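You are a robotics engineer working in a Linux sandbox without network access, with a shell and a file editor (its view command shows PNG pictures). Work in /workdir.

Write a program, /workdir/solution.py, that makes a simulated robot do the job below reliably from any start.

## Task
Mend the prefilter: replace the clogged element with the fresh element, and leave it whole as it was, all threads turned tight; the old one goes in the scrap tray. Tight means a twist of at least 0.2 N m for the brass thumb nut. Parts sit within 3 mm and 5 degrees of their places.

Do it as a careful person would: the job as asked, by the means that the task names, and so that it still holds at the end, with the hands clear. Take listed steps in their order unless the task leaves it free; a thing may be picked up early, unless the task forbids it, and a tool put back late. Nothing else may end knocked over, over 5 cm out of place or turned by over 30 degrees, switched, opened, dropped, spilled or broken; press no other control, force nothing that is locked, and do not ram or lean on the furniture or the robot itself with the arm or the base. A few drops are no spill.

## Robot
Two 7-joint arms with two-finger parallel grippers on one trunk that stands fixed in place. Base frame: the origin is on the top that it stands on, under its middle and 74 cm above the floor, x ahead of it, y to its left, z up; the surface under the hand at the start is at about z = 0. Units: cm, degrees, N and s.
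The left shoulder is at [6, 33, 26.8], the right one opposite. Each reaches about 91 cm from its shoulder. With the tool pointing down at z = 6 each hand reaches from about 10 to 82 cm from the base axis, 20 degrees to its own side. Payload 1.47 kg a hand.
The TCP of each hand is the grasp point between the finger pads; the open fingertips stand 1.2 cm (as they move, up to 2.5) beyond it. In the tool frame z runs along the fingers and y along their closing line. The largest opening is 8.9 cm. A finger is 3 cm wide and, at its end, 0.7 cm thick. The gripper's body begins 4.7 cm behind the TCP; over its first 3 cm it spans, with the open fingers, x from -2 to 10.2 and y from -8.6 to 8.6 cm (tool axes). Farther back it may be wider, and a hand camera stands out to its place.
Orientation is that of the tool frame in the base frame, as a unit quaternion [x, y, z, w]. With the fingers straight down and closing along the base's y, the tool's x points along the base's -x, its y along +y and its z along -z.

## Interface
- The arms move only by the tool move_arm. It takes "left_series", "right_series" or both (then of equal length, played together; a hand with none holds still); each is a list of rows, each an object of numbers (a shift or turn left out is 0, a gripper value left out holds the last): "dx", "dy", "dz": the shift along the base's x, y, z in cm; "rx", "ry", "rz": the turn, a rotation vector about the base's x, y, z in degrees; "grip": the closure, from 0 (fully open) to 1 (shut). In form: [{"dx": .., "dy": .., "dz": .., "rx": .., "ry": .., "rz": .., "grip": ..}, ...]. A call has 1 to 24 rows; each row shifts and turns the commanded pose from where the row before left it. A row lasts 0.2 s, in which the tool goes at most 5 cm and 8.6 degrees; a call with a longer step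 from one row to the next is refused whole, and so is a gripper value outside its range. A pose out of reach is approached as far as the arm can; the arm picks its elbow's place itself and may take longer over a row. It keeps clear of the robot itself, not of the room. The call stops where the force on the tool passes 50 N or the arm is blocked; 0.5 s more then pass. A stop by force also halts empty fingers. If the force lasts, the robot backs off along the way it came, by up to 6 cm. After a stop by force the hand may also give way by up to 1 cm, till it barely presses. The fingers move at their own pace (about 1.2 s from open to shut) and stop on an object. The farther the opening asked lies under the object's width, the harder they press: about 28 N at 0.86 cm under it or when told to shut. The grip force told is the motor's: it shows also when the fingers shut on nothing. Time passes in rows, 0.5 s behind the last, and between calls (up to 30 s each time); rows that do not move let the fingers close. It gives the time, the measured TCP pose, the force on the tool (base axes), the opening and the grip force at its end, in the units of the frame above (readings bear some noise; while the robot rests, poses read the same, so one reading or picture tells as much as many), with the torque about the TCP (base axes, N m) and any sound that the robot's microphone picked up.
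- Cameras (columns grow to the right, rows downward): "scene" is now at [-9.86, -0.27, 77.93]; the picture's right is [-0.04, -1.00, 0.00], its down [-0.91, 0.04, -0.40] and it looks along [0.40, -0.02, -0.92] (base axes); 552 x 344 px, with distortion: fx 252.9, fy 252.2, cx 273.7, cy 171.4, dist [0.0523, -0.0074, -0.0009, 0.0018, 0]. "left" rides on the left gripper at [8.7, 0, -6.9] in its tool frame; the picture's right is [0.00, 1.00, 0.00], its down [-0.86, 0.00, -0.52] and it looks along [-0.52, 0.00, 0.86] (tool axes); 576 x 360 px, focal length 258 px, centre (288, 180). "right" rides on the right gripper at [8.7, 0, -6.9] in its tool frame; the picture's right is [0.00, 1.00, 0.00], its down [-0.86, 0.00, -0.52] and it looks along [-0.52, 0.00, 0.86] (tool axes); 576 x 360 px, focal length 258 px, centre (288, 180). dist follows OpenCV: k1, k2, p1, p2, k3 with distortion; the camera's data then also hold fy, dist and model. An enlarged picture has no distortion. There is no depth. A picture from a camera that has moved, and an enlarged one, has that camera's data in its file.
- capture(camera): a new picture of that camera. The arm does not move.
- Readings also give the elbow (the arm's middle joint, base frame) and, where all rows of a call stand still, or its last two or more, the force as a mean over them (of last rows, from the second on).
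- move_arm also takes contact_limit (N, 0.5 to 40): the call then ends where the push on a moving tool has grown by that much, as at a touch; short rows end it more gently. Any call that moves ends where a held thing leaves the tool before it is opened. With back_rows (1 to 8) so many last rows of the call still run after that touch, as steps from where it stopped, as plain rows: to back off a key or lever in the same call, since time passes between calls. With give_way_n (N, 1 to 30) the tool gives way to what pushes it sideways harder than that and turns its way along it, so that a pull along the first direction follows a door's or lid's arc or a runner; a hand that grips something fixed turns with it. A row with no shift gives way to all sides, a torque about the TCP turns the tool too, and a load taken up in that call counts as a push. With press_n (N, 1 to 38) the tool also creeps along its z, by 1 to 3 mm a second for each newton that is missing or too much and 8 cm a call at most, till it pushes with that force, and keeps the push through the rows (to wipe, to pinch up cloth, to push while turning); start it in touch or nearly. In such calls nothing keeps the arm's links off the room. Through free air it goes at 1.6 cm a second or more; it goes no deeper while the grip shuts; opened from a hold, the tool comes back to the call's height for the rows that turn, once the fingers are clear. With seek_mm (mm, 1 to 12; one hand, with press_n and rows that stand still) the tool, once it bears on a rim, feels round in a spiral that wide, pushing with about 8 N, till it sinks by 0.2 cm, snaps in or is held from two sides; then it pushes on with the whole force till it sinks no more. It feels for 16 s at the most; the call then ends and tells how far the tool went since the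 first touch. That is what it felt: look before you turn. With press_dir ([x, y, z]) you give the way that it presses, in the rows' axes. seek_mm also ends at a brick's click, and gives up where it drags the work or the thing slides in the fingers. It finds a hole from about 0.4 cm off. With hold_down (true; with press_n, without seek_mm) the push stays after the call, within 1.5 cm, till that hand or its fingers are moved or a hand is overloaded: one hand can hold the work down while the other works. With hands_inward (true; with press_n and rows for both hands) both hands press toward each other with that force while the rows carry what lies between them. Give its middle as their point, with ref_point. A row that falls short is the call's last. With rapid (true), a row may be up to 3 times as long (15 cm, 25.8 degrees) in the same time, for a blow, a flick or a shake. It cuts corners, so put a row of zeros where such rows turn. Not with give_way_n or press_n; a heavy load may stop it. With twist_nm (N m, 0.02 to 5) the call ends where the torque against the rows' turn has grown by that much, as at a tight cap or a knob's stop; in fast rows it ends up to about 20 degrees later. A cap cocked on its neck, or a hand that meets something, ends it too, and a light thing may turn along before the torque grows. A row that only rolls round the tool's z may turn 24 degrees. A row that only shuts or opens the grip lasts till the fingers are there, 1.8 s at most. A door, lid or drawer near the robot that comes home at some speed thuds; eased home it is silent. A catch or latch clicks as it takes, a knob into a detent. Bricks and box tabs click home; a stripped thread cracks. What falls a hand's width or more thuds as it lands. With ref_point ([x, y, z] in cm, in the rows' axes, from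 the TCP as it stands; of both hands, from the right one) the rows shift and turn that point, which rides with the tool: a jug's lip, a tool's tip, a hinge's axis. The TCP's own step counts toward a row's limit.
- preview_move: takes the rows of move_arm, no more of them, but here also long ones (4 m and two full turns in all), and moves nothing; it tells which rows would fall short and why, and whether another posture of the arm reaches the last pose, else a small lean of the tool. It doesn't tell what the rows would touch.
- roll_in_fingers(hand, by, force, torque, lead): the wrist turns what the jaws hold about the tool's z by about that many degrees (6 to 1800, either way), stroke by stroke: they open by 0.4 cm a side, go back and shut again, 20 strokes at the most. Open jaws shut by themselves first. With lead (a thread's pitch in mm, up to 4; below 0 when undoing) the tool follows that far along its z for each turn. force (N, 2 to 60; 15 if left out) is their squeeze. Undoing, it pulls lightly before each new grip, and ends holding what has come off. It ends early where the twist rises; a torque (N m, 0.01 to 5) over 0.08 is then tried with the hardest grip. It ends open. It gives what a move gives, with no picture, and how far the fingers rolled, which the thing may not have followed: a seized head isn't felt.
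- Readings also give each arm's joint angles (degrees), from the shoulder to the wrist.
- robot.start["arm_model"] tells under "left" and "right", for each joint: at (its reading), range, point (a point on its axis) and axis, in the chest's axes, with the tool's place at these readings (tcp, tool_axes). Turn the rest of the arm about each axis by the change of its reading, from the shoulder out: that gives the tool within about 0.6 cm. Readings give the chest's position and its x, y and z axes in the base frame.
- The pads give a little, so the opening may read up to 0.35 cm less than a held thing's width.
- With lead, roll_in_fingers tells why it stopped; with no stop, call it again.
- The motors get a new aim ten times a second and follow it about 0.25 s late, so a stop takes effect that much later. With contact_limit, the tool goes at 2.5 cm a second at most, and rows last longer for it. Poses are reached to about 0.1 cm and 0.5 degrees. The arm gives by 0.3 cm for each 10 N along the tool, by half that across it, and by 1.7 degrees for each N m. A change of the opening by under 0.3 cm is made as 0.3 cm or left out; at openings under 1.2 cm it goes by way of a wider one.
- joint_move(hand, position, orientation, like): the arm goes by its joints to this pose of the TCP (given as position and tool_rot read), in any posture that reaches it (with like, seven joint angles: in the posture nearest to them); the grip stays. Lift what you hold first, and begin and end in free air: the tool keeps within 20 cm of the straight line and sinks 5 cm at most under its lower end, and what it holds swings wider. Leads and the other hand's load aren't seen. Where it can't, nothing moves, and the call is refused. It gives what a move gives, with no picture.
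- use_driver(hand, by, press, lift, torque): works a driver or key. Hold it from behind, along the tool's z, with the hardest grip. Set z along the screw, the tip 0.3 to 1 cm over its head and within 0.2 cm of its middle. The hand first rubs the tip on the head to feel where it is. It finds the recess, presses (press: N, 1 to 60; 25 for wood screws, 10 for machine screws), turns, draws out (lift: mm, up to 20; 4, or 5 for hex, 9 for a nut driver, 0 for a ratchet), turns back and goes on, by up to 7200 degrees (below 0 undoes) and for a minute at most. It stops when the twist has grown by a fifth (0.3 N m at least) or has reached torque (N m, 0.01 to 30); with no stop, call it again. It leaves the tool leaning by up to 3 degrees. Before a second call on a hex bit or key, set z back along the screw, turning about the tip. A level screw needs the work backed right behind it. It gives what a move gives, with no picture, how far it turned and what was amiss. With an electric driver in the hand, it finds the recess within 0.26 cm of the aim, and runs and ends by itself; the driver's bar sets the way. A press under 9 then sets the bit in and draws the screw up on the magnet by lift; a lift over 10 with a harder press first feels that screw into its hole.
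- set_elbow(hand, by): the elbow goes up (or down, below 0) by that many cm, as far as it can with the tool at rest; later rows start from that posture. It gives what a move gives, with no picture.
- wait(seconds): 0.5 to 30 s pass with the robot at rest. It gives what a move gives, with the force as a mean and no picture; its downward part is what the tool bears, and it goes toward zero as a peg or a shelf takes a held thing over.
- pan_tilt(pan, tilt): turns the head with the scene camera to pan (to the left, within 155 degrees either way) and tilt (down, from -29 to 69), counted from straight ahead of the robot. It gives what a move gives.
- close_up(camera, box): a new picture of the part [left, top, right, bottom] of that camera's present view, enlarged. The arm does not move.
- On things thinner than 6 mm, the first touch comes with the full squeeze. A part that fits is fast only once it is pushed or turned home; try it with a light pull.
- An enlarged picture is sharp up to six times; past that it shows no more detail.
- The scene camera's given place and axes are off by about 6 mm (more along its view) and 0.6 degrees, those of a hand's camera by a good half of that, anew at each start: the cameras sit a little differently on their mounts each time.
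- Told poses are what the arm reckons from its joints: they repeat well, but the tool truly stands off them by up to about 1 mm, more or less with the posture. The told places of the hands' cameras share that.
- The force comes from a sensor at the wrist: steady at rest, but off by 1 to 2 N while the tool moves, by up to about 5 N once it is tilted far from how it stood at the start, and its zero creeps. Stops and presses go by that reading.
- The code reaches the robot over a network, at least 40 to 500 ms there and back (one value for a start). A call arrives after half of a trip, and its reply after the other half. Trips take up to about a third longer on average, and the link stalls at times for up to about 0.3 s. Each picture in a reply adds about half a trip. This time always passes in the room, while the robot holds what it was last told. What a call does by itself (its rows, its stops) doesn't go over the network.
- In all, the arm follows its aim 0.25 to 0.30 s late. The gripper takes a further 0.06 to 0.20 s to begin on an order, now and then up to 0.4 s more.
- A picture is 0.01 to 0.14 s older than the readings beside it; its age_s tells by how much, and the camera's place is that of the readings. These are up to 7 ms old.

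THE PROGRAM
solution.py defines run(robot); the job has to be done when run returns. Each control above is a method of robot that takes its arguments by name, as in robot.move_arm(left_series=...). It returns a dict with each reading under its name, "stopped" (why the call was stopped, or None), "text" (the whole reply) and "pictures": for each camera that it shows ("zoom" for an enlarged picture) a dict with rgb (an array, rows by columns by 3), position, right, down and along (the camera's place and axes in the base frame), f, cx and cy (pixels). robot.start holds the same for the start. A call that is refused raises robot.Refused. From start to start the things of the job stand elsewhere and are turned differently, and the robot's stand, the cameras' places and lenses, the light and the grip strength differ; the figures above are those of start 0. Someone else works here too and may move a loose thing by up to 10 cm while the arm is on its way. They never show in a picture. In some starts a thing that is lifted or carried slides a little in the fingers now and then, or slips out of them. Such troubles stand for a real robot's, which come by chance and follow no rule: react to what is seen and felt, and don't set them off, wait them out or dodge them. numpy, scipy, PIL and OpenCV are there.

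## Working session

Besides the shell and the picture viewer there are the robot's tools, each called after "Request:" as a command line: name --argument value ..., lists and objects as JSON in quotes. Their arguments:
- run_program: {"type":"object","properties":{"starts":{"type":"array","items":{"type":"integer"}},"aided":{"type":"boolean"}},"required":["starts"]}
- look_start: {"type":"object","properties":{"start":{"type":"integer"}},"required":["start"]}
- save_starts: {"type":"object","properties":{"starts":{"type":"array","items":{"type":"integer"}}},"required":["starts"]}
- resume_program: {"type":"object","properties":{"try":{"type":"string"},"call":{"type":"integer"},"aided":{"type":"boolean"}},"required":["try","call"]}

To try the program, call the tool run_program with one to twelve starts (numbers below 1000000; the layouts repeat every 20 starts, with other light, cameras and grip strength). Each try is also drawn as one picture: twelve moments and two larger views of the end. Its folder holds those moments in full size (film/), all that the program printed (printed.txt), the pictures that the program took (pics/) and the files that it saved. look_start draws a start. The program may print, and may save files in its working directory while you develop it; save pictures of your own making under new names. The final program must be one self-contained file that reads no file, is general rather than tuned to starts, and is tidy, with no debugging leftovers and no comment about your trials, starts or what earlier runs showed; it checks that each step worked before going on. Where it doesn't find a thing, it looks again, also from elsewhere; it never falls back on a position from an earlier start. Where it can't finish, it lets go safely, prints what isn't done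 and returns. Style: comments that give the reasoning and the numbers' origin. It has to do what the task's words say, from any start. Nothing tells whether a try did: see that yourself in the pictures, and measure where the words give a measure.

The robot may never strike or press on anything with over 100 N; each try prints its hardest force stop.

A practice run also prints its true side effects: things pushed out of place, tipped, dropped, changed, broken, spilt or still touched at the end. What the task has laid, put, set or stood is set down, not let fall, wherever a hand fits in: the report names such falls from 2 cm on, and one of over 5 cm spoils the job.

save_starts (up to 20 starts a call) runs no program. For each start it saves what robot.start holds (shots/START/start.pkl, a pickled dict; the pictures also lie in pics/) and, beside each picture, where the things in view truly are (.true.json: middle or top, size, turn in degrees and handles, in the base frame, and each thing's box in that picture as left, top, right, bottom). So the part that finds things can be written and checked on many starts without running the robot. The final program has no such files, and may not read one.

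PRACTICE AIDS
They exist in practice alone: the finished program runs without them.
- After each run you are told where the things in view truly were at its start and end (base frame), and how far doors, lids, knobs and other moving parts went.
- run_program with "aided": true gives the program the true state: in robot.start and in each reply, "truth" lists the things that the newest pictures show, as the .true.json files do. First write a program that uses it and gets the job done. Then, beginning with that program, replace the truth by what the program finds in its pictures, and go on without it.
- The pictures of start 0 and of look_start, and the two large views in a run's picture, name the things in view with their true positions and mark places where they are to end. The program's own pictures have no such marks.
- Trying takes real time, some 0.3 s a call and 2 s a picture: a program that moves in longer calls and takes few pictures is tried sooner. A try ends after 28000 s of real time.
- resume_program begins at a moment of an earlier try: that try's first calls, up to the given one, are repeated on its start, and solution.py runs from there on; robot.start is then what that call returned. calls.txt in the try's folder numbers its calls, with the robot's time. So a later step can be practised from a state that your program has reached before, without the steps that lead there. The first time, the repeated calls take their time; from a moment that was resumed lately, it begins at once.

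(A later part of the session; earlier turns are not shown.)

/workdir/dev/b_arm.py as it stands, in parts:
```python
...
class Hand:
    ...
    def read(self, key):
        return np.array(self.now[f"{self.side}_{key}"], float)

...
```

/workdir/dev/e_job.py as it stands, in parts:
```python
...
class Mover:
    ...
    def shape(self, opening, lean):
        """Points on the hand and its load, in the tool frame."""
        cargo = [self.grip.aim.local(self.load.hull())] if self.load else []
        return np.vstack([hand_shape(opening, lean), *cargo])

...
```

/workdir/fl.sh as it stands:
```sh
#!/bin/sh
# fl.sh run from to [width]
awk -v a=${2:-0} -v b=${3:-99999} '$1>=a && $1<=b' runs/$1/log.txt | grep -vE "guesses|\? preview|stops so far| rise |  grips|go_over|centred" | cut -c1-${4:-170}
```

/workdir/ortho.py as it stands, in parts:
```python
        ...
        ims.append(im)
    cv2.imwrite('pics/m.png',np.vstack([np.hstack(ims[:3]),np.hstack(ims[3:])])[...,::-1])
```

```bash
cd /workdir; ./fl.sh 026_start15; echo; ./fl.sh 026_start19
```

```text
   3    8.0 DONE move the left arm away
  30   41.7 studs ([19.59 3.33] [26.38 10.12]) 0.01 10 [-0.02 0.22 0.12 -0.07 0.06 -0.16] 9.60
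  35   48.0 tray ([13.45 -15.25] 45.00)
  37   48.0 survey [22.99 6.72] 45.00 ([13.45 -15.25] 0.40 0.00 [6.50 5.00] 45.00) [17.74 11.67 6.50 0.00 0.00 0.00] [0.50 0.17 0.00]
  37   48.0 DONE find the filter, the tray and the fresh element
  71  154.0 unscrewed 14 0.00 2.56
  76  168.1 put_down first nut True 0.01 0.00 0.04 [61.00 34.00 -1.00 105.00 1.00 41.00 -1.00] -0.25
  81  177.4 DONE take the first nut off
 115  280.6 unscrewed 14 0.00 2.60
 120  294.4 put_down second nut True 0.01 0.00 0.09 [66.00 39.00 3.00 96.00 -3.00 45.00 2.00] -0.94
 125  303.7 DONE take the second nut off
 135  316.0 grip cover 2.79 [0.30 -0.10 0.40] True 0.00 [65.00 1.00 2.00 133.00 0.00 46.00 22.00]
 142  333.8 put_down cover True 0.07 0.00 0.00 [35.00 -22.00 -7.00 165.00 -5.00 38.00 3.00] 1.26
 144  337.9 DONE take the cover off
 155  353.1 grip clogged element 3.13 [-0.20 -0.10 -0.20] True 0.00 [54.00 6.00 12.00 136.00 -2.00 38.00 -7.00]
 160  359.3 tray ([13.95 -15.15] 45.00)
 160  359.3 TROUBLE the place is out of reach
 162  366.0    ! move_arm heard: thud
 162  366.0 INJECT [23.04 -6.21 20.04] -0.00
 163  367.4 TROUBLE it slipped out of the fingers
 175  381.0 examine clogged element 0.72 [25.92 -4.06 1.52 26.48 88.65 0.00] ((0.72 90) (0.51 78) (0.51 78) (0.45 6) (0.41 0) (0.32 90)) (TRUE (25.90 -4.00 1.60) 117.00 8
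 181  397.5 grip clogged element 3.13 [-0.10 -0.10 0.00] False 0 [38.00 4.00 17.00 153.00 -3.00 23.00 31.00]
 184  402.6    ! move_arm heard: thud
 184  402.6 INJECT [26.13 -3.99 23.27] -0.00
 185  403.8 TROUBLE it slipped out of the fingers
 196  415.5 examine clogged element 0.73 [25.88 -4.19 1.53 26.48 88.65 0.00] ((0.73 89) (0.51 84) (0.51 90) (0.47 0) (0.45 -12) (0.31 96)) (TRUE (25.80 -4.20 1.60) 116.00
 202  429.7 grip clogged element 3.04 [-0.40 0.10 -0.30] False 0 [41.00 3.00 14.00 154.00 -2.00 23.00 30.00]
 207  436.4 tray ([13.85 -15.15] 45.00)
 207  436.4 TROUBLE the place is out of reach
 211  451.9 put_down clogged element True 0.13 59.67 0 [75.00 18.00 12.00 132.00 -7.00 30.00 -54.00] 2.40
 220  462.9 examine clogged element 0.74 [8.21 11.75 1.67 145.75 87.10 0.00] ((0.74 87) (0.52 90) (0.52 90) (0.47 10) (0.46 6) (0.31 90)) (TRUE (8.30 11.70 1.60) -123.00 
 226  479.2 grip clogged element 3.15 [-0.20 0.70 0.30] False 0 [76.00 17.00 11.00 133.00 -7.00 30.00 -53.00]
 231  486.8 tray ([13.90 -15.10] 45.00)
 235  497.6 put_down clogged element True 0.12 -14.81 0 [55.00 -21.00 16.00 177.00 14.00 24.00 6.00] 3.95
 241  504.9 tray ([13.69 -14.73] 46.85)
 248  511.8 examine clogged element 0.75 [14.62 -11.88 1.88 53.17 90.00 0.00] ((0.75 90) (0.51 86) (0.51 84) (0.44 13) (0.39 0) (0.35 83)) (TRUE (14.60 -11.90 2.00) 143.0
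 248  511.8 DONE put the clogged element in the tray
 254  519.6 examine fresh element 0.40 [20.71 8.51 5.35 -1.35 -1.35 0.00] ((0.33 0)) (TRUE (23.20 20.80 2.50) -69.00 0)
 265  532.2 examine fresh element 0.78 [23.24 20.77 2.50 5.79 0.00 0.00] ((0.78 0) (0.41 70) (0.39 78) (0.39 178) (0.38 179) (0.35 84) (0.34 90)) (TRUE (23.20 20.80 2.50)
 276  547.8 grip fresh element 3.15 [-0.40 0.30 -0.10] True 0.00 [78.00 32.00 -7.00 105.00 5.00 44.00 48.00]
 280  553.9    ! move_arm heard: thud
 280  553.9 INJECT [23.01 11.44 19.58] -0.02
 281  555.4 TROUBLE it slipped out of the fingers
 292  566.2 examine fresh element 0.00 [8.97 8.20 2.50 0.00 0.00 0.00] () (TRUE (22.50 25.50 1.60) 7.00 89)
 302  575.6 examine fresh element 0.71 [22.47 25.58 1.53 98.77 85.56 0.00] ((0.71 90) (0.50 87) (0.50 14) (0.49 14) (0.49 96) (0.33 90) (0.33 90)) (TRUE (22.50 25.50 1.60
 308  592.6 grip fresh element 3.13 [-0.20 -0.40 2.60] False 0 [73.00 41.00 2.00 92.00 -2.00 47.00 -23.00]
 314  609.3 put_down fresh element True 0.18 -14.92 0 [80.00 30.00 -2.00 112.00 2.00 39.00 14.00] 0.45
 327  620.8 examine fresh element 0.75 [17.41 19.55 1.53 61.85 88.65 0.00] ((0.74 92) (0.53 84) (0.51 87) (0.46 0) (0.45 0) (0.31 90) (0.30 87)) (TRUE (17.40 19.50 1.60) 
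 337  636.4 grip fresh element 3.13 [0.10 -0.20 0.40] False 0 [78.00 30.00 -0.00 112.00 0.00 38.00 16.00]
 343  651.9 put_down fresh element True 0.09 -14.91 0 [79.00 27.00 -0.00 116.00 0.00 37.00 15.00] -0.61
 356  665.1 examine fresh element 0.75 [16.04 17.99 1.53 64.75 87.10 0.00] ((0.74 87) (0.72 83) (0.53 90) (0.53 90) (0.46 -3) (0.45 -6) (0.31 84)) (TRUE (15.90 18.00 1.60
 364  676.2    ! move_arm right hand out of reach, approached as far as the arm can: row 3 (row 3: the arm would meet the other arm; short by 2.0 cm and 0.0
 365  677.7    ! move_arm right hand out of reach, approached as far as the arm can: row 1 (row 1: the arm would meet the other arm; short by 3.0 cm and 0.0
 365  677.7 TROUBLE a pose is out of reach
 367  679.6    ! move_arm right hand out of reach, approached as far as the arm can: row 1 (row 1: the arm would meet the other arm; short by 1.3 cm and 0.0
 369  681.7    ! move_arm right hand out of reach, approached as far as the arm can: row 2 (row 2: the arm is stretched; short by 1.9 cm and 0.0 degrees)
 380  692.0 examine fresh element 0.75 [16.03 18.07 1.58 64.75 87.10 0.00] ((0.75 87) (0.75 87) (0.53 90) (0.53 91) (0.46 -6) (0.45 -6) (0.31 90)) (TRUE (15.90 18.00 1.60
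 389  710.6 grip fresh element 3.15 [0.10 0.00 0.20] False 0 [80.00 28.00 -2.00 116.00 1.00 36.00 13.00]
 392  717.3 INJECT [16.07 18.37 17.59] -0.00
 393  718.7 TROUBLE it slipped out of the fingers
 408  730.3 examine fresh element 0.75 [15.89 17.90 1.50 60.50 90.00 0.00] ((0.74 88) (0.52 87) (0.50 84) (0.48 -6) (0.48 0) (0.31 90) (0.31 87)) (TRUE (15.90 17.90 1.60)
 415  746.4 grip fresh element 3.15 [-0.20 1.30 0.10] False 90 [77.00 53.00 -3.00 70.00 10.00 89.00 11.00]
 421  764.5 put_down fresh element True 0.08 -45.92 57 [102.00 51.00 -42.00 104.00 -70.00 21.00 132.00] 0.79
 433  782.2 examine fresh element 0.78 [41.45 22.58 2.57 4.44 0.00 0.00] ((0.78 1) (0.39 76) (0.38 180) (0.37 180) (0.37 78) (0.36 90) (0.36 81)) (TRUE (41.40 22.60 2.50)
 444  799.0 grip fresh element 3.09 [0.30 0.20 0.10] True 0.00 [52.00 50.00 9.00 74.00 -8.00 56.00 -3.00]
 454  818.8 insert fresh element (0 0) True -0.03 [0.60 0.80 0.00]
 463  830.1 examine fresh element 0.65 [22.89 6.71 6.60 -5.79 1.35 0.00] ((0.65 0) (0.46 6) (0.43 6) (0.39 76) (0.34 90) (0.33 90) (0.24 84)) (TRUE (22.90 6.70 6.50) -155
 463  830.1 DONE fit the fresh element
 471  840.5 examine cover 0.80 [30.93 -19.42 3.70 118.90 0.62 0.00] ((0.80 1) (0.58 90) (0.56 87) (0.32 180) (0.31 90) (0.31 91) (0.29 180)) (TRUE (30.90 -19.40 3.70) -15
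 483  857.5 grip cover 2.79 [0.60 -0.40 0.30] True 0.00 [31.00 -22.00 -2.00 165.00 -1.00 38.00 1.00]
 494  878.0 insert cover (0 0) True 0.06 [0.50 -0.40 -1.30]
 496  882.1 DONE fit the cover
 503  889.2 examine first nut 0.81 [34.00 16.50 0.90 10.93 0.00 0.00] ((0.81 0) (0.76 9) (0.74 20) (0.70 177) (0.70 28) (0.69 50) (0.63 50)) (TRUE (34.00 16.50 0.90) -125
 514  905.9 grip first nut 2.60 [0.30 0.00 0.00] True 0.00 [47.00 35.00 15.00 104.00 -13.00 42.00 13.00]
 524  920.0 insert first nut (0 0) True 1.28 [0.40 -1.00 0.00]
 528  924.9 insert first nut (0.17 0) True 1.47 [-0.20 0.00 0.30]
 531  929.9 insert first nut (-0.17 0) True 0.68 [-0.10 -0.20 0.50]
 564 1008.7 DONE fit the first nut
 573 1018.5 examine second nut 0.81 [27.96 22.58 0.83 10.93 0.00 0.00] ((0.81 0) (0.75 15) (0.70 180) (0.69 34) (0.68 53) (0.68 50) (0.63 50)) (TRUE (27.90 22.60 0.90) -1
 584 1034.7 grip second nut 2.56 [0.30 -0.20 0.40] True 0.00 [56.00 40.00 15.00 96.00 -14.00 46.00 6.00]
 593 1047.5 insert second nut (0 0) True 1.16 [0.20 -0.50 -0.10]
 600 1055.4 insert second nut (0.17 0) True 1.33 [-0.30 0.10 0.70]
 607 1063.9 insert second nut (-0.17 0) True 0.52 [-0.10 0.60 0.60]
 640 1140.5 DONE fit the second nut
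 658 1164.3 twist 1 0.02 [0.02 0.02 0.02 0.02 0.01 0.02 0.02 0.01 0.02 0.02] 0.02 -0.02
 676 1186.9 twist 0 0.01 [0.03 0.04 0.05 0.06 0.08 0.10 0.09 0.11 0.17 0.21] 0.16 -0.03
 694 1210.5 twist 1 0.02 [0.23 0.31 0.28 0.27 0.22 0.18 0.17 0.14 0.10 0.13] 0.29 -0.05
 712 1234.4 twist 0 0.02 [0.12 0.15 0.15 0.09 0.17 0.28 0.37 0.31 0.29 0.26] 0.32 -0.01
 712 1234.4 DONE tighten the nuts
 716 1238.6 tray ([13.70 -14.70] 46.74)
 723 1245.5 examine clogged element 0.74 [14.61 -11.83 1.88 52.96 90.00 0.00] ((0.74 90) (0.52 84) (0.52 84) (0.45 12) (0.40 -6) (0.35 90)) (TRUE (14.60 -11.90 2.00) 143.
 723 1245.5 DONE see that the clogged element is still in the tray

   3    8.2 DONE move the left arm away
  29   38.5 studs ([26.57 10.36] [33.36 17.16]) 0.01 10 [0.27 -0.03 -0.58 -0.04 0.16 -0.05] 9.61
  34   45.1 tray ([21.05 -8.35] 45.00)
  36   45.1 survey [29.97 13.76] 45.06 ([21.05 -8.35] 0.40 0.00 [6.50 5.00] 45.00) [25.32 18.41 6.50 0.00 0.00 0.00] [-0.61 -0.56 0.00]
  36   45.1 DONE find the filter, the tray and the fresh element
  70  147.8 unscrewed 14 0.00 2.56
  75  162.0 put_down first nut True 0.05 0.00 -0.00 [46.00 16.00 5.00 134.00 -3.00 29.00 2.00] -1.05
  80  170.8 DONE take the first nut off
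 114  271.6 unscrewed 14 0.00 2.59
 119  285.4 put_down second nut True -0.00 0.00 0.05 [56.00 49.00 -3.00 78.00 3.00 53.00 -2.00] -1.03
 124  294.3 DONE take the second nut off
 134  305.7 grip cover 2.81 [-0.90 -0.20 0.70] True 0.00 [60.00 17.00 4.00 112.00 -1.00 51.00 18.00]
 137  311.2 INJECT [29.89 13.75 23.55] -0.21
 138  312.6 TROUBLE it slipped out of the fingers
 149  325.1 examine cover 0.38 [23.32 5.44 -0.25 28.41 90.00 11.63] ((0.37 89) (0.36 89) (0.35 175) (0.35 180) (0.35 91) (0.30 172)) (TRUE (30.10 13.80 7.70) 152.00 0)
 155  332.2 examine cover 0.63 [29.97 13.83 7.70 62.63 -0.54 0.00] ((0.63 -1) (0.50 90) (0.50 178) (0.47 180) (0.46 91) (0.43 90) (0.38 90)) (TRUE (30.10 13.80 7.70) 152.
 162  349.0 grip cover 2.81 [-0.10 0.50 -0.20] False 0.00 [61.00 17.00 2.00 112.00 -1.00 50.00 -89.00]
 165  354.6 INJECT [29.86 13.81 23.64] -0.00
 166  356.0 TROUBLE it slipped out of the fingers
 177  371.4 examine cover 0.38 [22.10 7.04 -0.55 44.77 90.00 6.98] ((0.34 178)) (TRUE (30.10 14.00 8.10) 134.00 10)
 183  377.5 examine cover 0.33 [20.95 10.65 6.80 128.83 188.14 0.00] () (TRUE (30.10 14.00 8.10) 134.00 10)
 194  395.5 examine cover 0.50 [53.70 0.53 3.17 50.92 91.16 1.16] ((0.47 91) (0.43 89) (0.42 179) (0.34 0) (0.32 180) (0.32 180) (0.32 -1)) (TRUE (30.10 14.00 8.10) 134.0
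 200  403.9 examine cover 0.48 [52.37 1.00 4.30 40.29 90.54 -2.33] ((0.45 90) (0.44 91) (0.43 173) (0.41 185) (0.40 179) (0.35 92) (0.35 95)) (TRUE (30.10 14.00 8.10) 134
 206  412.0 examine cover 0.46 [33.31 21.32 1.55 253.25 84.81 -1.16] ((0.46 181) (0.44 182) (0.42 182) (0.41 187) (0.41 182) (0.38 182) (0.32 -1)) (TRUE (30.10 14.00 8.10
 212  420.2 examine cover 0.48 [32.77 21.24 1.32 253.34 90.00 -4.65] ((0.47 183) (0.46 88) (0.44 182) (0.44 180) (0.43 179) (0.38 83) (0.38 180)) (TRUE (30.10 14.00 8.10)
 213  425.9    ! move_arm right hand out of reach, approached as far as the arm can: row 7 (row 7: the arm is stretched; short by 0.8 cm and 0.0 degrees)
 213  425.9 TROUBLE a pose is out of reach
 223  438.8 examine cover 0.31 [23.58 5.46 3.30 116.04 173.02 0.00] () (TRUE (30.10 14.00 8.10) 134.00 10)
 230  446.0 examine cover 0.59 [30.20 14.54 8.30 41.99 2.33 0.00] ((0.59 1) (0.47 90) (0.47 92) (0.44 5) (0.44 92) (0.43 1) (0.39 178)) (TRUE (30.10 14.00 8.10) 134.00 10
 237  459.1 grip cover 2.84 [-0.40 0.30 0.10] False 0.00 [37.00 20.00 29.00 110.00 -12.00 53.00 -61.00]
 243  475.3 put_down cover True 0.54 0.17 0.00 [24.00 16.00 14.00 120.00 -6.00 44.00 4.00] 0.16
 245  479.3 DONE take the cover off
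 256  493.1 grip clogged element 3.17 [0.00 0.10 0.10] True 0.00 [38.00 23.00 27.00 114.00 -14.00 46.00 -18.00]
 260  499.6    ! move_arm heard: thud
 260  499.6 INJECT [25.04 -1.49 26.03] -0.00
 261  501.0 TROUBLE it slipped out of the fingers
 271  509.8 examine clogged element 0.71 [31.59 3.94 1.60 26.48 90.00 0.00] ((0.71 90) (0.49 86) (0.48 89) (0.48 6) (0.48 4) (0.36 86)) (TRUE (31.70 3.90 1.60) -64.00 89)
 276  521.2 TROUBLE something is in the fingers' way
 288  534.6 examine clogged element 0.72 [31.59 3.88 1.50 25.13 90.00 0.00] ((0.71 93) (0.50 0) (0.49 86) (0.49 90) (0.49 0) (0.40 87) (0.35 90)) (TRUE (31.70 3.90 1.60) 
 296  551.0 grip clogged element 3.17 [0.00 0.10 -0.30] False 0.00 [-63.00 -19.00 123.00 151.00 -14.00 -2.00 53.00]
 300  557.7    ! move_arm heard: thud
 300  557.7 INJECT [26.11 -2.25 26.09] -0.00
 301  559.1 TROUBLE it slipped out of the fingers
 311  567.9 examine clogged element 0.79 [26.61 -0.81 2.53 0.00 180.00 0.00] ((0.79 180) (0.51 0) (0.51 0) (0.28 90) (0.26 90)) (TRUE (26.70 -0.80 2.50) -85.00 180)
 317  581.8 grip clogged element 3.17 [0.10 0.20 -0.10] False 0 [27.00 8.00 29.00 147.00 -9.00 26.00 19.00]
 323  588.1 tray ([20.80 -8.10] 45.00)
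 327  599.8 put_down clogged element True 0.14 75.00 0 [48.00 -9.00 13.00 165.00 5.00 23.00 -78.00] 0.37
 334  609.7 tray ([20.85 -8.15] 45.00)
 341  616.5 examine clogged element 0.78 [20.74 -7.96 3.07 0.00 180.00 0.00] ((0.78 180) (0.49 0) (0.49 0) (0.27 90) (0.26 90)) (TRUE (20.80 -8.00 2.90) 4.00 180)
 341  616.5 DONE put the clogged element in the tray
 347  623.8 examine fresh element 0.71 [27.30 19.31 2.58 4.25 0.00 0.00] ((0.70 0) (0.39 70) (0.36 73) (0.35 84) (0.33 84) (0.31 89) (0.29 0)) (TRUE (27.40 19.30 2.50) 13
 353  629.8 examine fresh element 0.72 [27.30 19.26 2.60 18.92 0.00 0.00] ((0.71 0) (0.70 0) (0.49 0) (0.40 77) (0.39 74) (0.33 86) (0.29 84)) (TRUE (27.40 19.30 2.50) 13
 365  646.5 grip fresh element 3.13 [1.20 0.50 2.30] False 0.00 [59.00 32.00 10.00 105.00 -8.00 45.00 -6.00]
 371  661.0 put_down fresh element True 0.29 -0.00 -0.15 [62.00 41.00 11.00 89.00 -9.00 51.00 5.00] -0.93
 382  674.6 examine fresh element 0.77 [26.49 25.53 2.60 0.00 0.00 0.00] ((0.77 0) (0.41 73) (0.38 177) (0.38 177) (0.37 87) (0.35 84) (0.35 71)) (TRUE (26.60 25.60 2.50)
 392  690.0 grip fresh element 3.17 [-0.10 0.20 -0.10] True 0.00 [69.00 41.00 2.00 89.00 -2.00 50.00 -3.00]
 398  705.1 insert fresh element (0 0) True -0.06 [0.00 -0.10 0.40]
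 407  715.7 examine fresh element 0.62 [30.04 13.69 6.50 -5.79 0.00 0.00] ((0.62 0) (0.45 0) (0.40 77) (0.39 0) (0.33 90) (0.31 73) (0.22 90)) (TRUE (30.10 13.80 6.50) 11
 407  715.7 DONE fit the fresh element
 413  722.8 examine cover 0.78 [45.11 -2.83 3.70 127.21 -1.78 0.00] ((0.78 -2) (0.60 90) (0.58 89) (0.33 91) (0.33 89) (0.31 180) (0.30 177)) (TRUE (45.30 -2.90 3.70) 37.
 422  736.0 grip cover 2.81 [0.20 0.10 0.10] True 0.00 [48.00 16.00 -11.00 122.00 4.00 42.00 -2.00]
 433  755.7 insert cover (0 0) True 0.08 [0.00 0.00 -1.70]
 435  759.9 DONE fit the cover
 441  765.8 examine first nut 0.81 [34.15 1.69 1.00 16.39 0.00 0.00] ((0.81 0) (0.75 17) (0.70 180) (0.70 180) (0.70 37) (0.69 50) (0.64 50)) (TRUE (34.20 1.70 0.90) -148
 449  779.7 grip first nut 2.59 [0.10 -0.20 0.20] True 0.00 [54.00 16.00 -2.00 134.00 2.00 30.00 -12.00]
 455  790.3 insert first nut (0 0) True 0.63 [0.50 0.20 0.60]
 492  873.2 DONE fit the first nut
 500  881.3 examine second nut 0.82 [44.50 19.50 0.90 0.00 0.00 0.00] ((0.82 0) (0.77 7) (0.72 26) (0.71 180) (0.70 180) (0.69 55) (0.68 50)) (TRUE (44.60 19.50 0.90) -12
 511  897.0 grip second nut 2.56 [-0.20 0.10 0.80] True 0.00 [48.00 49.00 8.00 78.00 -8.00 53.00 -2.00]
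 522  911.6 insert second nut (0 0) True 0.57 [0.00 0.00 0.90]
 555  988.0 DONE fit the second nut
 574 1011.6 twist 1 0.00 [0.16 0.12 0.08 0.05 0.09 0.17 0.26 0.26 0.23 0.09] 0.25 -0.01
 592 1033.7 twist 0 0.01 [0.15 0.13 0.02 0.03 0.03 0.12 0.21 0.32 0.22 0.17] 0.25 0.01
 610 1058.2 twist 1 0.01 [0.18 0.09 0.07 -0.03 -0.01 0.10 0.22 0.19 0.21 0.20] 0.21 -0.00
 628 1081.0 twist 0 0.01 [0.16 0.13 0.12 0.03 0.03 0.00 0.11 0.18 0.26 0.25] 0.23 -0.01
 646 1102.2 twist 1 0.01 [0.18 0.10 0.09 0.08 0.00 0.11 0.21 0.27 0.22 0.18] 0.23 0.00
 664 1123.4 twist 0 0.00 [0.21 0.16 0.16 0.12 0.04 0.05 0.09 0.15 0.24 0.23] 0.23 -0.03
 664 1123.4 DONE tighten the nuts
 668 1127.3 tray ([20.80 -8.10] 45.00)
 674 1132.9 examine clogged element 0.78 [20.73 -7.97 3.00 0.00 180.00 0.00] ((0.78 180) (0.49 -1) (0.49 0) (0.27 90) (0.25 96)) (TRUE (20.80 -8.00 2.90) 4.00 180)
 674 1132.9 DONE see that the clogged element is still in the tray
```

```bash
cd /workdir; ./fl.sh 026_start1 76 330 130 | grep -v "approached as far" | head -70; echo; ./fl.sh 026_start10 125 420 130| grep -v "approached as far" | head -80
```

```text
  76  166.4 put_down first nut True 0.02 15.00 0.00 [29.00 11.00 22.00 143.00 -9.00 26.00 -8.00] -1.03
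  81  175.8 DONE take the first nut off
 115  279.3 unscrewed 14 0.00 2.60
 118  283.6 INJECT [33.13 16.95 17.66] 0.13
 119  285.1 TROUBLE it slipped out of the fingers
 130  296.9 examine second nut 0.79 [34.63 17.85 0.97 5.46 180.00 0.00] ((0.79 180) (0.78 0) (0.78 0) (0.73 9) (0.72 45) (0.72 39)
 137  312.1 grip second nut 2.56 [0.60 0.70 0.50] False 77 [62.00 49.00 -4.00 76.00 6.00 70.00 6.00]
 141  321.8    ! move_arm heard: thud
 141  321.8 INJECT [41.20 7.05 18.41] 62.00
 142  323.2 TROUBLE it slipped out of the fingers
 157  342.5 examine second nut 0.00 [53.49 3.15 1.30 195.00 90.00 0.00] () (TRUE (31.00 -1.40 0.90) -116.00 0)
 163  349.3 examine second nut 0.29 [29.66 8.80 2.05 300.00 90.00 0.00] ((0.28 79) (0.27 90) (0.27 63)) (TRUE (31.00 -1.40 0.90) -
 175  367.0 examine second nut 0.72 [43.00 23.87 1.10 245.46 50.00 0.00] ((0.72 50) (0.62 47) (0.62 50) (0.61 39) (0.59 50) (0.59 
 182  382.2 grip second nut 2.56 [1.30 0.30 -0.10] False 0 [44.00 42.00 12.00 103.00 -11.00 12.00 -4.00]
 186  391.1    ! move_arm heard: thud
 186  391.1 INJECT [41.54 21.45 18.06] 25.00
 187  392.6 TROUBLE it slipped out of the fingers
 208  406.3 TROUBLE a pose is out of reach
 226  414.1 TROUBLE a pose is out of reach
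 243  420.9 TROUBLE a pose is out of reach
 260  427.1 TROUBLE a pose is out of reach
 277  433.2 TROUBLE a pose is out of reach
 294  439.8 TROUBLE a pose is out of reach
 311  446.8 TROUBLE a pose is out of reach
 328  453.3 TROUBLE a pose is out of reach

 125  331.8 DONE take the second nut off
 135  345.2 grip cover 2.82 [-0.30 -0.20 0.10] True 0.00 [66.00 26.00 -6.00 100.00 3.00 55.00 15.00]
 139  353.6 INJECT [35.76 -2.26 23.60] -0.04
 140  355.2 TROUBLE it slipped out of the fingers
 153  375.2 examine cover 0.49 [43.09 18.30 3.75 305.42 85.35 0.00] ((0.49 87) (0.48 88) (0.48 90) (0.47 90) (0.40 2) (0.39 89) (0
 161  387.0 examine cover 0.56 [46.30 19.95 1.40 304.80 85.35 -3.49] ((0.56 84) (0.51 85) (0.51 88) (0.49 90) (0.42 179) (0.41 180
 172  408.2 TROUBLE stopped in row 12 (right hand): the force on the tool passed its limit at 50 N (the readings are from after th
 183  426.5 examine cover 0.42 [48.37 -6.67 1.17 213.14 90.54 8.68] ((0.38 88) (0.38 0) (0.37 84) (0.37 180) (0.36 88) (0.36 91) (
 190  438.1 examine cover 0.40 [38.89 11.66 4.42 214.21 88.84 -4.65] ((0.39 107) (0.35 178) (0.35 175) (0.34 90) (0.31 93) (0.31 2
 202  462.1 examine cover 0.49 [45.93 -10.99 4.10 44.94 90.00 1.16] ((0.48 91) (0.43 90) (0.40 178) (0.38 93) (0.37 180) (0.36 0) 
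 208  470.3 examine cover 0.46 [45.16 -9.82 2.40 47.34 90.00 0.00] ((0.45 91) (0.41 92) (0.39 178) (0.37 185) (0.32 182) (0.30 0) 
 216  483.3 examine cover 0.50 [30.88 22.19 3.90 306.41 99.30 15.11] ((0.49 93) (0.47 91) (0.46 91) (0.41 95) (0.39 90) (0.27 90) 
 222  493.4 examine cover 0.51 [30.53 21.59 2.57 304.33 87.67 2.87] ((0.46 90) (0.37 89) (0.37 90) (0.29 2) (0.29 -2) (0.28 95) (0
 228  512.4 grip cover 4.29 [-0.20 0.70 -0.20] False 0 [62.00 40.00 6.00 94.00 -6.00 46.00 -54.00]
 228  512.4 TROUBLE the fingers missed the cover
 240  534.2 examine cover 0.58 [35.42 7.96 2.58 11.88 89.46 -4.65] ((0.57 89) (0.46 180) (0.43 180) (0.42 180) (0.37 90) (0.37 182
 247  545.1 examine cover 0.51 [32.45 20.77 6.10 119.52 186.36 0.00] ((0.51 90) (0.50 184) (0.49 90) (0.45 179) (0.28 0) (0.26 -2)
 254  555.9 examine cover 0.51 [34.16 18.59 7.93 133.48 175.35 0.00] ((0.50 188) (0.48 185) (0.42 90) (0.40 2) (0.36 90) (0.34 88)
 260  573.7 TROUBLE something is in the fingers' way
 275  598.7 examine cover 0.45 [35.95 20.75 11.02 82.64 180.00 0.00] ((0.45 88) (0.45 180) (0.39 90) (0.37 180) (0.34 95) (0.31 90
 281  609.0 examine cover 0.53 [34.25 17.64 7.15 163.30 186.98 0.00] ((0.46 91) (0.45 185) (0.40 90) (0.39 90) (0.38 90) (0.38 183
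 288  622.1 examine cover 0.48 [50.86 -2.50 3.15 134.97 91.16 -2.33] ((0.43 90) (0.43 91) (0.41 180) (0.40 0) (0.38 180) (0.36 0) 
 296  632.6 examine cover 0.53 [49.80 -1.97 0.35 134.97 88.22 0.00] ((0.47 180) (0.44 90) (0.44 0) (0.42 90) (0.41 178) (0.40 -1) 
 308  654.1 examine cover 0.52 [28.06 20.37 1.25 319.79 90.54 6.43] ((0.50 90) (0.47 97) (0.47 90) (0.45 181) (0.40 91) (0.31 180)
 315  667.1 examine cover 0.48 [44.71 -9.61 2.33 39.74 92.33 -4.65] ((0.47 92) (0.43 92) (0.41 90) (0.40 91) (0.37 2) (0.36 0) (0.
 322  676.5 examine cover 0.48 [45.58 -9.24 2.30 46.18 91.16 2.33] ((0.47 90) (0.43 90) (0.41 173) (0.37 183) (0.36 96) (0.35 97) 
 326  690.1 TROUBLE something is in the hand's way
 339  711.5 examine cover 0.49 [45.57 -9.60 1.10 44.94 88.84 -2.33] ((0.46 90) (0.41 91) (0.39 172) (0.35 179) (0.34 90) (0.33 180
 346  720.6 examine cover 0.47 [48.54 -8.72 2.90 43.31 84.19 2.87] ((0.46 84) (0.44 90) (0.38 166) (0.37 92) (0.32 175) (0.30 90) 
 354  733.5 examine cover 0.58 [47.54 6.52 -0.70 314.80 90.00 2.33] ((0.57 89) (0.53 92) (0.52 93) (0.49 180) (0.49 183) (0.49 90)
 362  746.4 examine cover 0.60 [47.98 7.09 1.32 313.64 91.16 2.33] ((0.60 91) (0.52 90) (0.51 90) (0.51 90) (0.50 180) (0.49 180) 
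 369  769.2 grip cover 4.29 [-0.60 0.30 -0.50] False 0 [12.00 43.00 29.00 98.00 8.00 47.00 -104.00]
 369  769.2 TROUBLE the fingers missed the cover
 385  798.1 examine cover 0.68 [35.42 8.01 2.85 10.01 94.65 1.78] ((0.68 95) (0.56 95) (0.48 92) (0.42 180) (0.37 92) (0.37 180) (
 392  822.7 grip cover 4.77 [-0.30 0.20 -0.70] False 0 [59.00 36.00 -12.00 100.00 24.00 67.00 24.00]
 398  845.9 put_down cover True 1.79 -0.00 -25 [50.00 12.00 -21.00 135.00 5.00 59.00 -4.00] 0.25
 398  845.9 TROUBLE the table is not where it was expected
 402  857.7 put_down cover True 1.61 -0.00 -25 [48.00 12.00 -19.00 135.00 4.00 59.00 -3.00] 0.25
 402  857.7 TROUBLE the table is not where it was expected
 406  869.5 put_down cover True 1.57 -0.00 -25 [45.00 12.00 -16.00 135.00 4.00 59.00 -3.00] 0.25
 406  869.5 TROUBLE the table is not where it was expected
 410  881.4 put_down cover True 1.50 -0.00 -25 [43.00 12.00 -14.00 135.00 3.00 58.00 -2.00] 0.25
 410  881.4 TROUBLE the table is not where it was expected
 412  886.4 INJECT [34.69 -17.04 18.06] -25.00
 413  888.0 TROUBLE it slipped out of the fingers
```

```bash
cd /workdir; grep -l -iE "left the|leaves the|slipped|no longer" runs/*/log.txt runs/*/printed.txt 2>/dev/null | head -50; head -5 runs/020_start*/calls.txt | head -20 | cut -c1-250
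```

```text
runs/020_start1/log.txt
runs/020_start17/log.txt
runs/022_start1/log.txt
runs/022_start17/log.txt
runs/022_start32/log.txt
runs/022_start34/log.txt
runs/022_start35/log.txt
runs/022_start36/log.txt
runs/022_start42/log.txt
runs/022_start44/log.txt
runs/022_start45/log.txt
runs/025_start3/log.txt
runs/026_start1/log.txt
runs/026_start10/log.txt
runs/026_start13/log.txt
runs/026_start15/log.txt
runs/026_start16/log.txt
runs/026_start19/log.txt
runs/014_start28/printed.txt
runs/020_start1/printed.txt
runs/020_start17/printed.txt
runs/025_start3/printed.txt
runs/026_start1/printed.txt
runs/026_start10/printed.txt
runs/026_start13/printed.txt
runs/026_start15/printed.txt
runs/026_start16/printed.txt
runs/026_start19/printed.txt
==> runs/020_start0/calls.txt <==
1 3.1 s move_arm
2 6.7 s joint_move
3 8.8 s joint_move
4 10.9 s move_arm
5 13.1 s move_arm

==> runs/020_start1/calls.txt <==
1 2.6 s move_arm
2 5.7 s joint_move
3 7.3 s joint_move
4 9.1 s move_arm
5 11.2 s move_arm

==> runs/020_start10/calls.txt <==
1 2.7 s move_arm
2 5.9 s joint_move
3 7.8 s joint_move
4 9.8 s move_arm
5 12.6 s move_arm
```

```bash
cd /workdir; for d in runs/020_start1 runs/020_start17 runs/022_start{1,17,32,34,35,36,42,44,45}; do echo "== $d"; grep -iE -B1 -A1 "left the|leaves the|slipped|no longer" $d/log.txt | head -4 | cut -c1-260; done; grep -h -i "slip\|no longer" runs/025_start3/log.txt runs/014_start28/printed.txt | cut -c1-200
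```

```text
== runs/020_start1
 280  497.9 go_over [29.90 13.54] phi 139.82 room 1.69 z 17.80 2
 281  499.7    ! move_arm stopped in row 5 (right hand): the held thing left the tool; the commanded pose is now the measured one
 281  499.7 ^^ /   File "solution.py", line 791, in run_down /     rise = self.insert(stud, BAR_TOP, [first], 2.2) /   File "solution.py", line 720, in insert /     phi = self.go_over(xy, z, self.opening(thing), phis, but=[t.name for t in (self.cover, self.fre
 283  501.3 end ((fresh element (22.50 -1.80 1.60) 89) (filter cover (26.50 10.20 7.70) 0) (brass thumb nut (29.60 25.30 0.90) 0) (brass thumb nut (23.10 6.90 12.30) 0) (clogged element (17.40 -11.50 2.90) 0) (leaflet (66.20 17.50 13.30) 0) (scrap tray (17.30 
== runs/020_start17
 150  333.7 go_over [18.55 -6.35] phi 49.78 room 3.35 z 20.40 2
 152  337.6    ! move_arm heard: thud | stopped in row 6 (right hand): the held thing left the tool; the commanded pose is now the measured one
 152  337.6 b(robot).do() /     ~~~~~~~~~~~~~^^ /   File "solution.py", line 839, in do /     self.go_over(tray.xy, 6.0, self.opening(self.old), self.roll_choices(tray.xy), but=("tray",)) /     ~~~~~~~~~~~~^^^^^^^^^^^^^^^^^^^^^^^^^^^^^^^^^^^^^^^^^^^^^^^^^^^^^^
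 154  339.3 end ((fresh element (19.10 15.40 2.50) 0) (filter cover (28.10 28.30 3.70) 0) (brass thumb nut (37.50 19.60 0.90) 0) (brass thumb nut (32.10 -0.50 0.90) 0) (clogged element (25.80 1.20 1.60) 90) (scrap tray (18.70 -6.60 1.10) 0) (leaflet (59.70 10.
== runs/022_start1
 392  536.8 go_over [28.62 29.74] phi 45.69 room 6.81 z 23.50 2
 393  538.8    ! move_arm heard: thud | stopped in row 5 (right hand): the held thing left the tool; the commanded pose is now the measured one
 393  538.8 TROUBLE cover stopped in row 5 (right hand): the held thing left the tool; the commanded pose is now the measured one 0.00
 397  543.9 DROPPED cover [37.46 -7.94] ((42.80 -11.40 2.40) -137.00 90)
== runs/022_start17
 482  722.5 go_over [33.40 29.24] phi 44.14 room 5.16 z 23.50 2
 483  725.0    ! move_arm heard: thud | stopped in row 5 (right hand): the held thing left the tool; the commanded pose is now the measured one
 483  725.0 TROUBLE cover stopped in row 5 (right hand): the held thing left the tool; the commanded pose is now the measured one 0.00
 490  735.8 DROPPED cover [31.49 29.35] None
== runs/022_start32
 282  475.5 go_over [30.34 27.54] phi -36.90 room 4.26 z 17.55 2
 283  477.8    ! move_arm heard: thud | stopped in row 5 (right hand): the held thing left the tool; the commanded pose is now the measured one
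 283  477.8 TROUBLE nut 1 stopped in row 5 (right hand): the held thing left the tool; the commanded pose is now the measured one 0.00
 287  483.1 DROPPED nut 1 [31.37 29.44] ((31.40 29.60 0.90) -52.00 0)
== runs/022_start34
 462  666.1 set_down cover False -0.53 [-0.50 0.50 -1.10]
 464  668.7    ! move_arm stopped in row 3 (right hand): the held thing left the tool; the commanded pose is now the measured one
 468  673.7 DROPPED cover [41.72 -9.49] ((42.10 -9.60 3.70) -134.00 0)
== runs/022_start35
 175  392.9 go_over [39.87 20.82] phi 42.82 room 2.80 z 17.55 2
 177  397.2    ! move_arm heard: thud | stopped in row 5 (right hand): the held thing left the tool; the commanded pose is now the measured one
 177  397.2 TROUBLE nut 1 stopped in row 5 (right hand): the held thing left the tool; the commanded pose is now the measured one 0.00
 181  403.9 DROPPED nut 1 [39.84 20.87] ((54.00 41.90 1.10) 38.00 50)
== runs/022_start36
 368  616.2 go_over [39.93 11.25] phi 112.52 room 5.40 z 19.50 2
 369  619.5    ! move_arm heard: thud | stopped in row 5 (right hand): the held thing left the tool; the commanded pose is now the measured one
 369  619.5 TROUBLE clogged element stopped in row 5 (right hand): the held thing left the tool; the commanded pose is now the measured one 2.55
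 370  619.5 go_over [39.93 11.25] phi 112.52 room 5.20 z 19.50 2
== runs/022_start42
 131  281.6 go_over [13.03 13.26] phi 45.25 room 4.14 z 23.50 2
 134  287.0    ! move_arm stopped in row 5 (right hand): the held thing left the tool; the commanded pose is now the measured one
 134  287.0 TROUBLE cover stopped in row 5 (right hand): the held thing left the tool; the commanded pose is now the measured one 0.00
 138  292.7 DROPPED cover [12.99 13.22] ((13.20 12.00 3.70) -144.00 0)
== runs/022_start44
 441  678.6 go_over [14.50 0.05] phi -29.42 room 3.78 z 17.55 2
 443  681.4    ! move_arm heard: thud | stopped in row 1 (right hand): the held thing left the tool; the commanded pose is now the measured one
 443  681.4 TROUBLE nut 2 stopped in row 1 (right hand): the held thing left the tool; the commanded pose is now the measured one 0.00
 447  686.8 DROPPED nut 2 [37.09 5.42] ((31.90 4.10 1.30) -22.00 90)
== runs/022_start45
 313  498.7 go_over [15.12 10.33] phi 33.11 room 3.18 z 17.55 2
 315  502.0    ! move_arm heard: thud | stopped in row 5 (right hand): the held thing left the tool; the commanded pose is now the measured one
 315  502.0 TROUBLE nut 2 stopped in row 5 (right hand): the held thing left the tool; the commanded pose is now the measured one 0.00
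 319  507.8 DROPPED nut 2 [15.03 10.29] ((-1.90 6.80 1.30) -66.00 72)
 216  439.4 TROUBLE the cover is no longer where it was seen
```

```bash
cd /workdir; cat > show.py <<'E'
import pickle,sys,numpy as np,cv2
def sheet(ims,cols,out='pics/m.png',w=None):
    if w: ims=[cv2.resize(i,(w,int(i.shape[0]*w/i.shape[1])),interpolation=cv2.INTER_AREA if i.shape[1]>w else cv2.INTER_CUBIC) for i in ims]
    h=max(i.shape[0] for i in ims); w=max(i.shape[1] for i in ims)
    W=np.zeros((h*((len(ims)+cols-1)//cols),w*cols,3),np.uint8)
    for k,i in enumerate(ims):
        if i.ndim==2: i=np.dstack([i]*3)
        W[h*(k//cols):h*(k//cols)+i.shape[0],w*(k%cols):w*(k%cols)+i.shape[1]]=i
    cv2.imwrite(out,W[...,::-1])
def label(i,t):
    i=np.ascontiguousarray(np.uint8(i).copy()); cv2.putText(i,str(t),(3,13),0,.45,(255,255,0),1); return i
def data(run):
    D=pickle.load(open(f'/workdir/runs/{run}/data.pkl','rb'))
    for d in D: d[1]['rgb']=cv2.imdecode(d[1]['rgb'],1)[...,::-1]
    return D
def load():
    g={}
    for f in 'a_head b_arm c_see d_table e_job'.split(): exec(open(f'/workdir/dev/{f}.py').read(),g)
    np.set_printoptions(suppress=True,precision=2,linewidth=200)
    g['LOG']=lambda *a:None; g['TRUTH']=lambda *a:None
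    return {k:v for k,v in g.items() if not k.startswith('__')}
E
cat > t1.py <<'E'
from show import *
ims=[]
for r in ('026_start10','026_start1','026_start16','026_start19'):
    D=data(r); ims.append(label(D[0][1]['rgb'],r))
    print(r,[ (t['name'],t.get('centre'),t.get('size'),t.get('yaw')) for t in D[0][2] if 'leaf' in t['name']])
sheet(ims,2,w=760)
E
python3 t1.py
```

```text
026_start10 []
026_start1 []
026_start16 []
026_start19 []
```

View /workdir/pics/m.png

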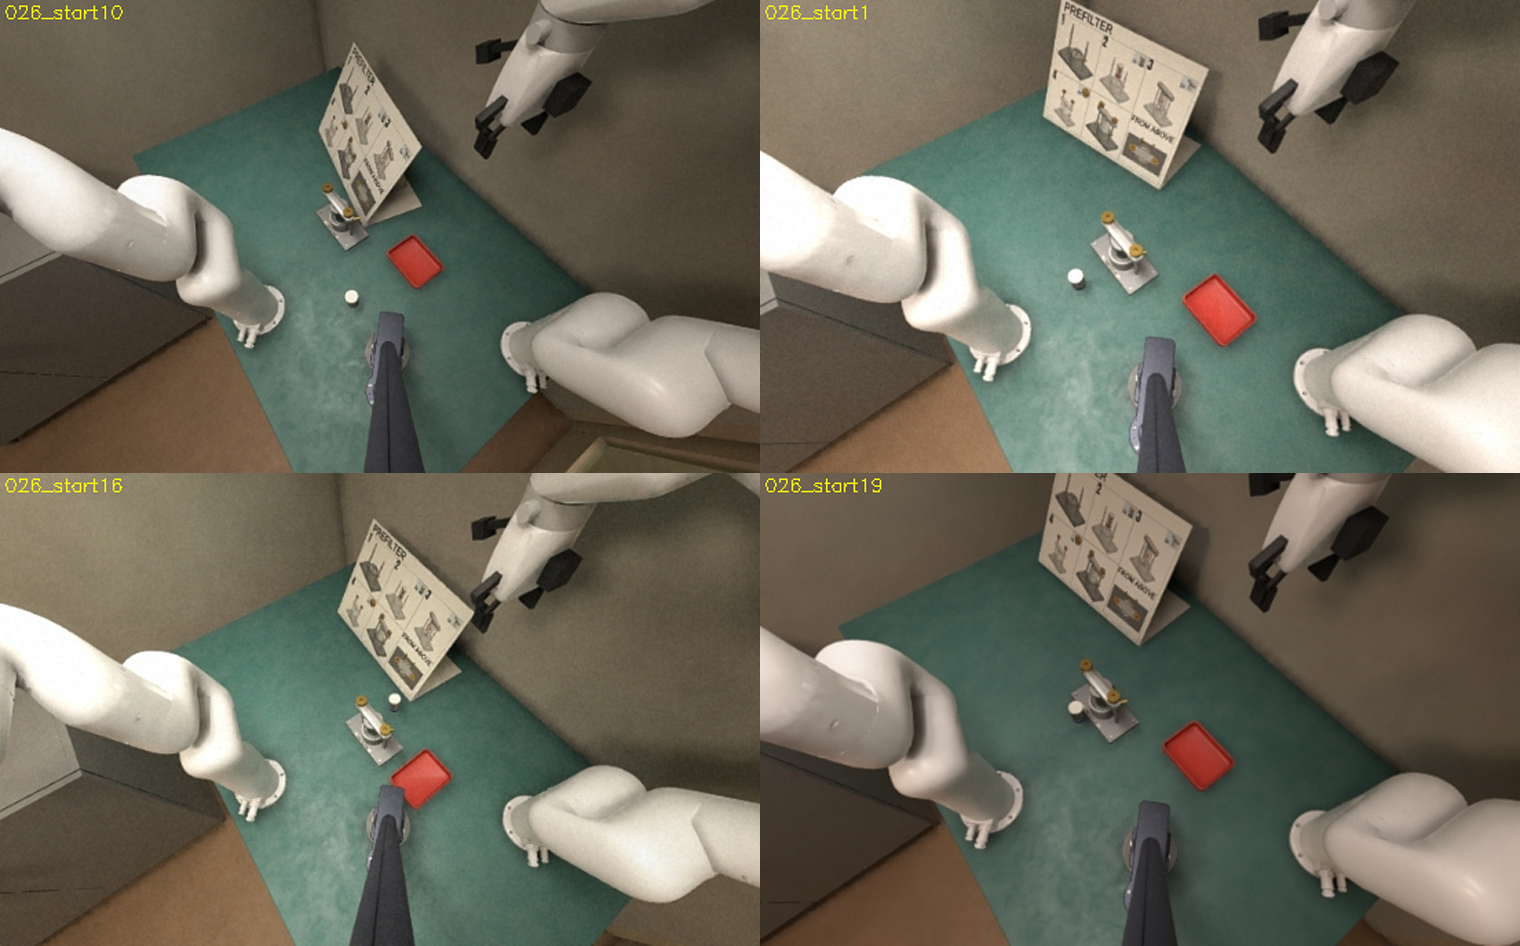

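```bash
cd /workdir; ls shots | tr '\n' ' '; ls shots/0 shots/0/pics; python3 - <<'E'
import json,glob
for s in range(20):
    f=glob.glob(f'shots/{s}/**/*scene*.true.json',recursive=True)
    T=json.load(open(f[0])); T=T if isinstance(T,list) else T.get('things',T)
    print(s,[{k:v for k,v in t.items() if k not in('name',)} for t in T if 'leaf' in t['name']], [t['name'] for t in T if not any(w in t['name'] for w in ('leaf','nut','element','tray','filter'))])
E
```

```text
0 1 10 11 12 13 14 15 16 17 18 19 2 3 4 5 6 7 8 9 shots/0:
pics
start.pkl

shots/0/pics:
000_left.json
000_left.png
000_left.true.json
000_right.json
000_right.png
000_right.true.json
000_scene.json
000_scene.png
000_scene.true.json
0 [{'centre': [65.2, 19.3, 13.3], 'size': [42.0, 19.3, 26.5], 'yaw': -156.0, 'tilt': 0, 'foot_top_z': [0.0, 26.5], 'box': [170, -3, 257, 127]}] ['scrap']
1 [{'centre': [66.2, 17.5, 13.3], 'size': [42.0, 19.3, 26.5], 'yaw': -120.0, 'tilt': 0, 'foot_top_z': [0.0, 26.5], 'box': [213, -4, 331, 117]}] ['scrap']
2 [{'centre': [56.8, 7.0, 13.3], 'size': [42.0, 19.3, 26.5], 'yaw': -145.0, 'tilt': 0, 'foot_top_z': [0.0, 26.5], 'box': [177, -5, 291, 146]}] ['scrap']
3 [{'centre': [55.4, 2.8, 13.3], 'size': [42.0, 19.3, 26.5], 'yaw': -135.0, 'tilt': 0, 'foot_top_z': [0.0, 26.5], 'box': [164, 20, 274, 144]}] ['scrap']
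4 [{'centre': [61.3, 20.1, 13.3], 'size': [42.0, 19.3, 26.5], 'yaw': -121.0, 'tilt': 0, 'foot_top_z': [0.0, 26.5], 'box': [162, 31, 269, 142]}] ['scrap']
5 [{'centre': [59.5, 5.9, 13.3], 'size': [42.0, 19.3, 26.5], 'yaw': -134.0, 'tilt': 0, 'foot_top_z': [0.0, 26.5], 'box': [250, 25, 358, 161]}] ['scrap']
6 [{'centre': [60.8, 10.7, 13.3], 'size': [42.0, 19.3, 26.5], 'yaw': -126.0, 'tilt': 0, 'foot_top_z': [0.0, 26.5], 'box': [170, -5, 297, 115]}] ['scrap']
7 [{'centre': [58.0, 6.0, 13.3], 'size': [42.0, 19.3, 26.5], 'yaw': -138.0, 'tilt': 0, 'foot_top_z': [0.0, 26.5], 'box': [189, -5, 309, 136]}] ['scrap']
8 [{'centre': [60.7, 11.5, 13.3], 'size': [42.0, 19.3, 26.5], 'yaw': -144.0, 'tilt': 0, 'foot_top_z': [0.0, 26.5], 'box': [251, 8, 337, 146]}] ['scrap']
9 [{'centre': [64.6, 17.2, 13.3], 'size': [42.0, 19.3, 26.5], 'yaw': -125.0, 'tilt': 0, 'foot_top_z': [0.0, 26.5], 'box': [187, -3, 301, 134]}] ['scrap']
10 [{'centre': [56.4, 13.6, 13.3], 'size': [42.0, 19.3, 26.5], 'yaw': -149.0, 'tilt': 0, 'foot_top_z': [0.0, 26.5], 'box': [230, 16, 308, 156]}] ['scrap']
11 [{'centre': [50.9, 6.6, 13.3], 'size': [42.0, 19.3, 26.5], 'yaw': -127.0, 'tilt': 0, 'foot_top_z': [0.0, 26.5], 'box': [203, 12, 322, 152]}] ['scrap']
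12 [{'centre': [51.0, 1.1, 13.3], 'size': [42.0, 19.3, 26.5], 'yaw': -138.0, 'tilt': 0, 'foot_top_z': [0.0, 26.5], 'box': [161, -5, 293, 144]}] ['scrap']
13 [{'centre': [65.3, 15.3, 13.3], 'size': [42.0, 19.3, 26.5], 'yaw': -139.0, 'tilt': 0, 'foot_top_z': [0.0, 26.5], 'box': [226, -1, 327, 150]}] ['scrap']
14 [{'centre': [64.6, 16.9, 13.3], 'size': [42.0, 19.3, 26.5], 'yaw': -123.0, 'tilt': 0, 'foot_top_z': [0.0, 26.5], 'box': [209, -4, 332, 108]}] ['scrap']
15 [{'centre': [49.8, 6.3, 13.3], 'size': [42.0, 19.3, 26.5], 'yaw': -130.0, 'tilt': 0, 'foot_top_z': [0.0, 26.5], 'box': [169, -5, 307, 148]}] ['scrap']
16 [{'centre': [57.1, 4.5, 13.3], 'size': [42.0, 19.3, 26.5], 'yaw': -139.0, 'tilt': 0, 'foot_top_z': [0.0, 26.5], 'box': [210, -4, 311, 137]}] ['scrap']
17 [{'centre': [59.7, 10.3, 13.3], 'size': [42.0, 19.3, 26.5], 'yaw': -139.0, 'tilt': 0, 'foot_top_z': [0.0, 26.5], 'box': [90, 26, 229, 146]}] ['scrap']
18 [{'centre': [60.9, 18.6, 13.3], 'size': [42.0, 19.3, 26.5], 'yaw': -123.0, 'tilt': 0, 'foot_top_z': [0.0, 26.5], 'box': [119, 27, 245, 138]}] ['scrap']
19 [] ['scrap']
```

```bash
cd /workdir; cat > t1.py <<'E'
from show import *
globals().update(load())
D=data('026_start10'); ims=[]
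for c,p,T in D:
    if c in range(232,241) or c in range(378,386):
        t=[t for t in T if 'cover' in t['name']]
        print(c,p['position'].round(1),[(x['centre'],x['yaw'],x['tilt'],x['size']) for x in t])
        ims.append(label(p['rgb'],c))
sheet(ims,3,w=500)
E
python3 t1.py
```

```text
234 [46.9 26.  33. ] [([35.6, 7.9, 2.4], -79.0, 90, [12.8, 4.8, 7.4])]
237 [45.8 14.8 32.4] [([35.6, 7.9, 2.4], -79.0, 90, [12.8, 4.8, 7.4])]
240 [25.3 16.1 32.3] [([35.6, 7.9, 2.4], -79.0, 90, [12.8, 4.8, 7.4])]
379 [56.6 -7.8 39. ] [([35.6, 7.9, 2.4], -79.0, 90, [12.8, 4.8, 7.4])]
382 [44.1 -1.3 38.3] [([35.6, 7.9, 2.4], -79.0, 90, [12.8, 4.8, 7.4])]
385 [41.7 19.2 30.3] [([35.6, 7.9, 2.4], -79.0, 90, [12.8, 4.8, 7.4])]
```

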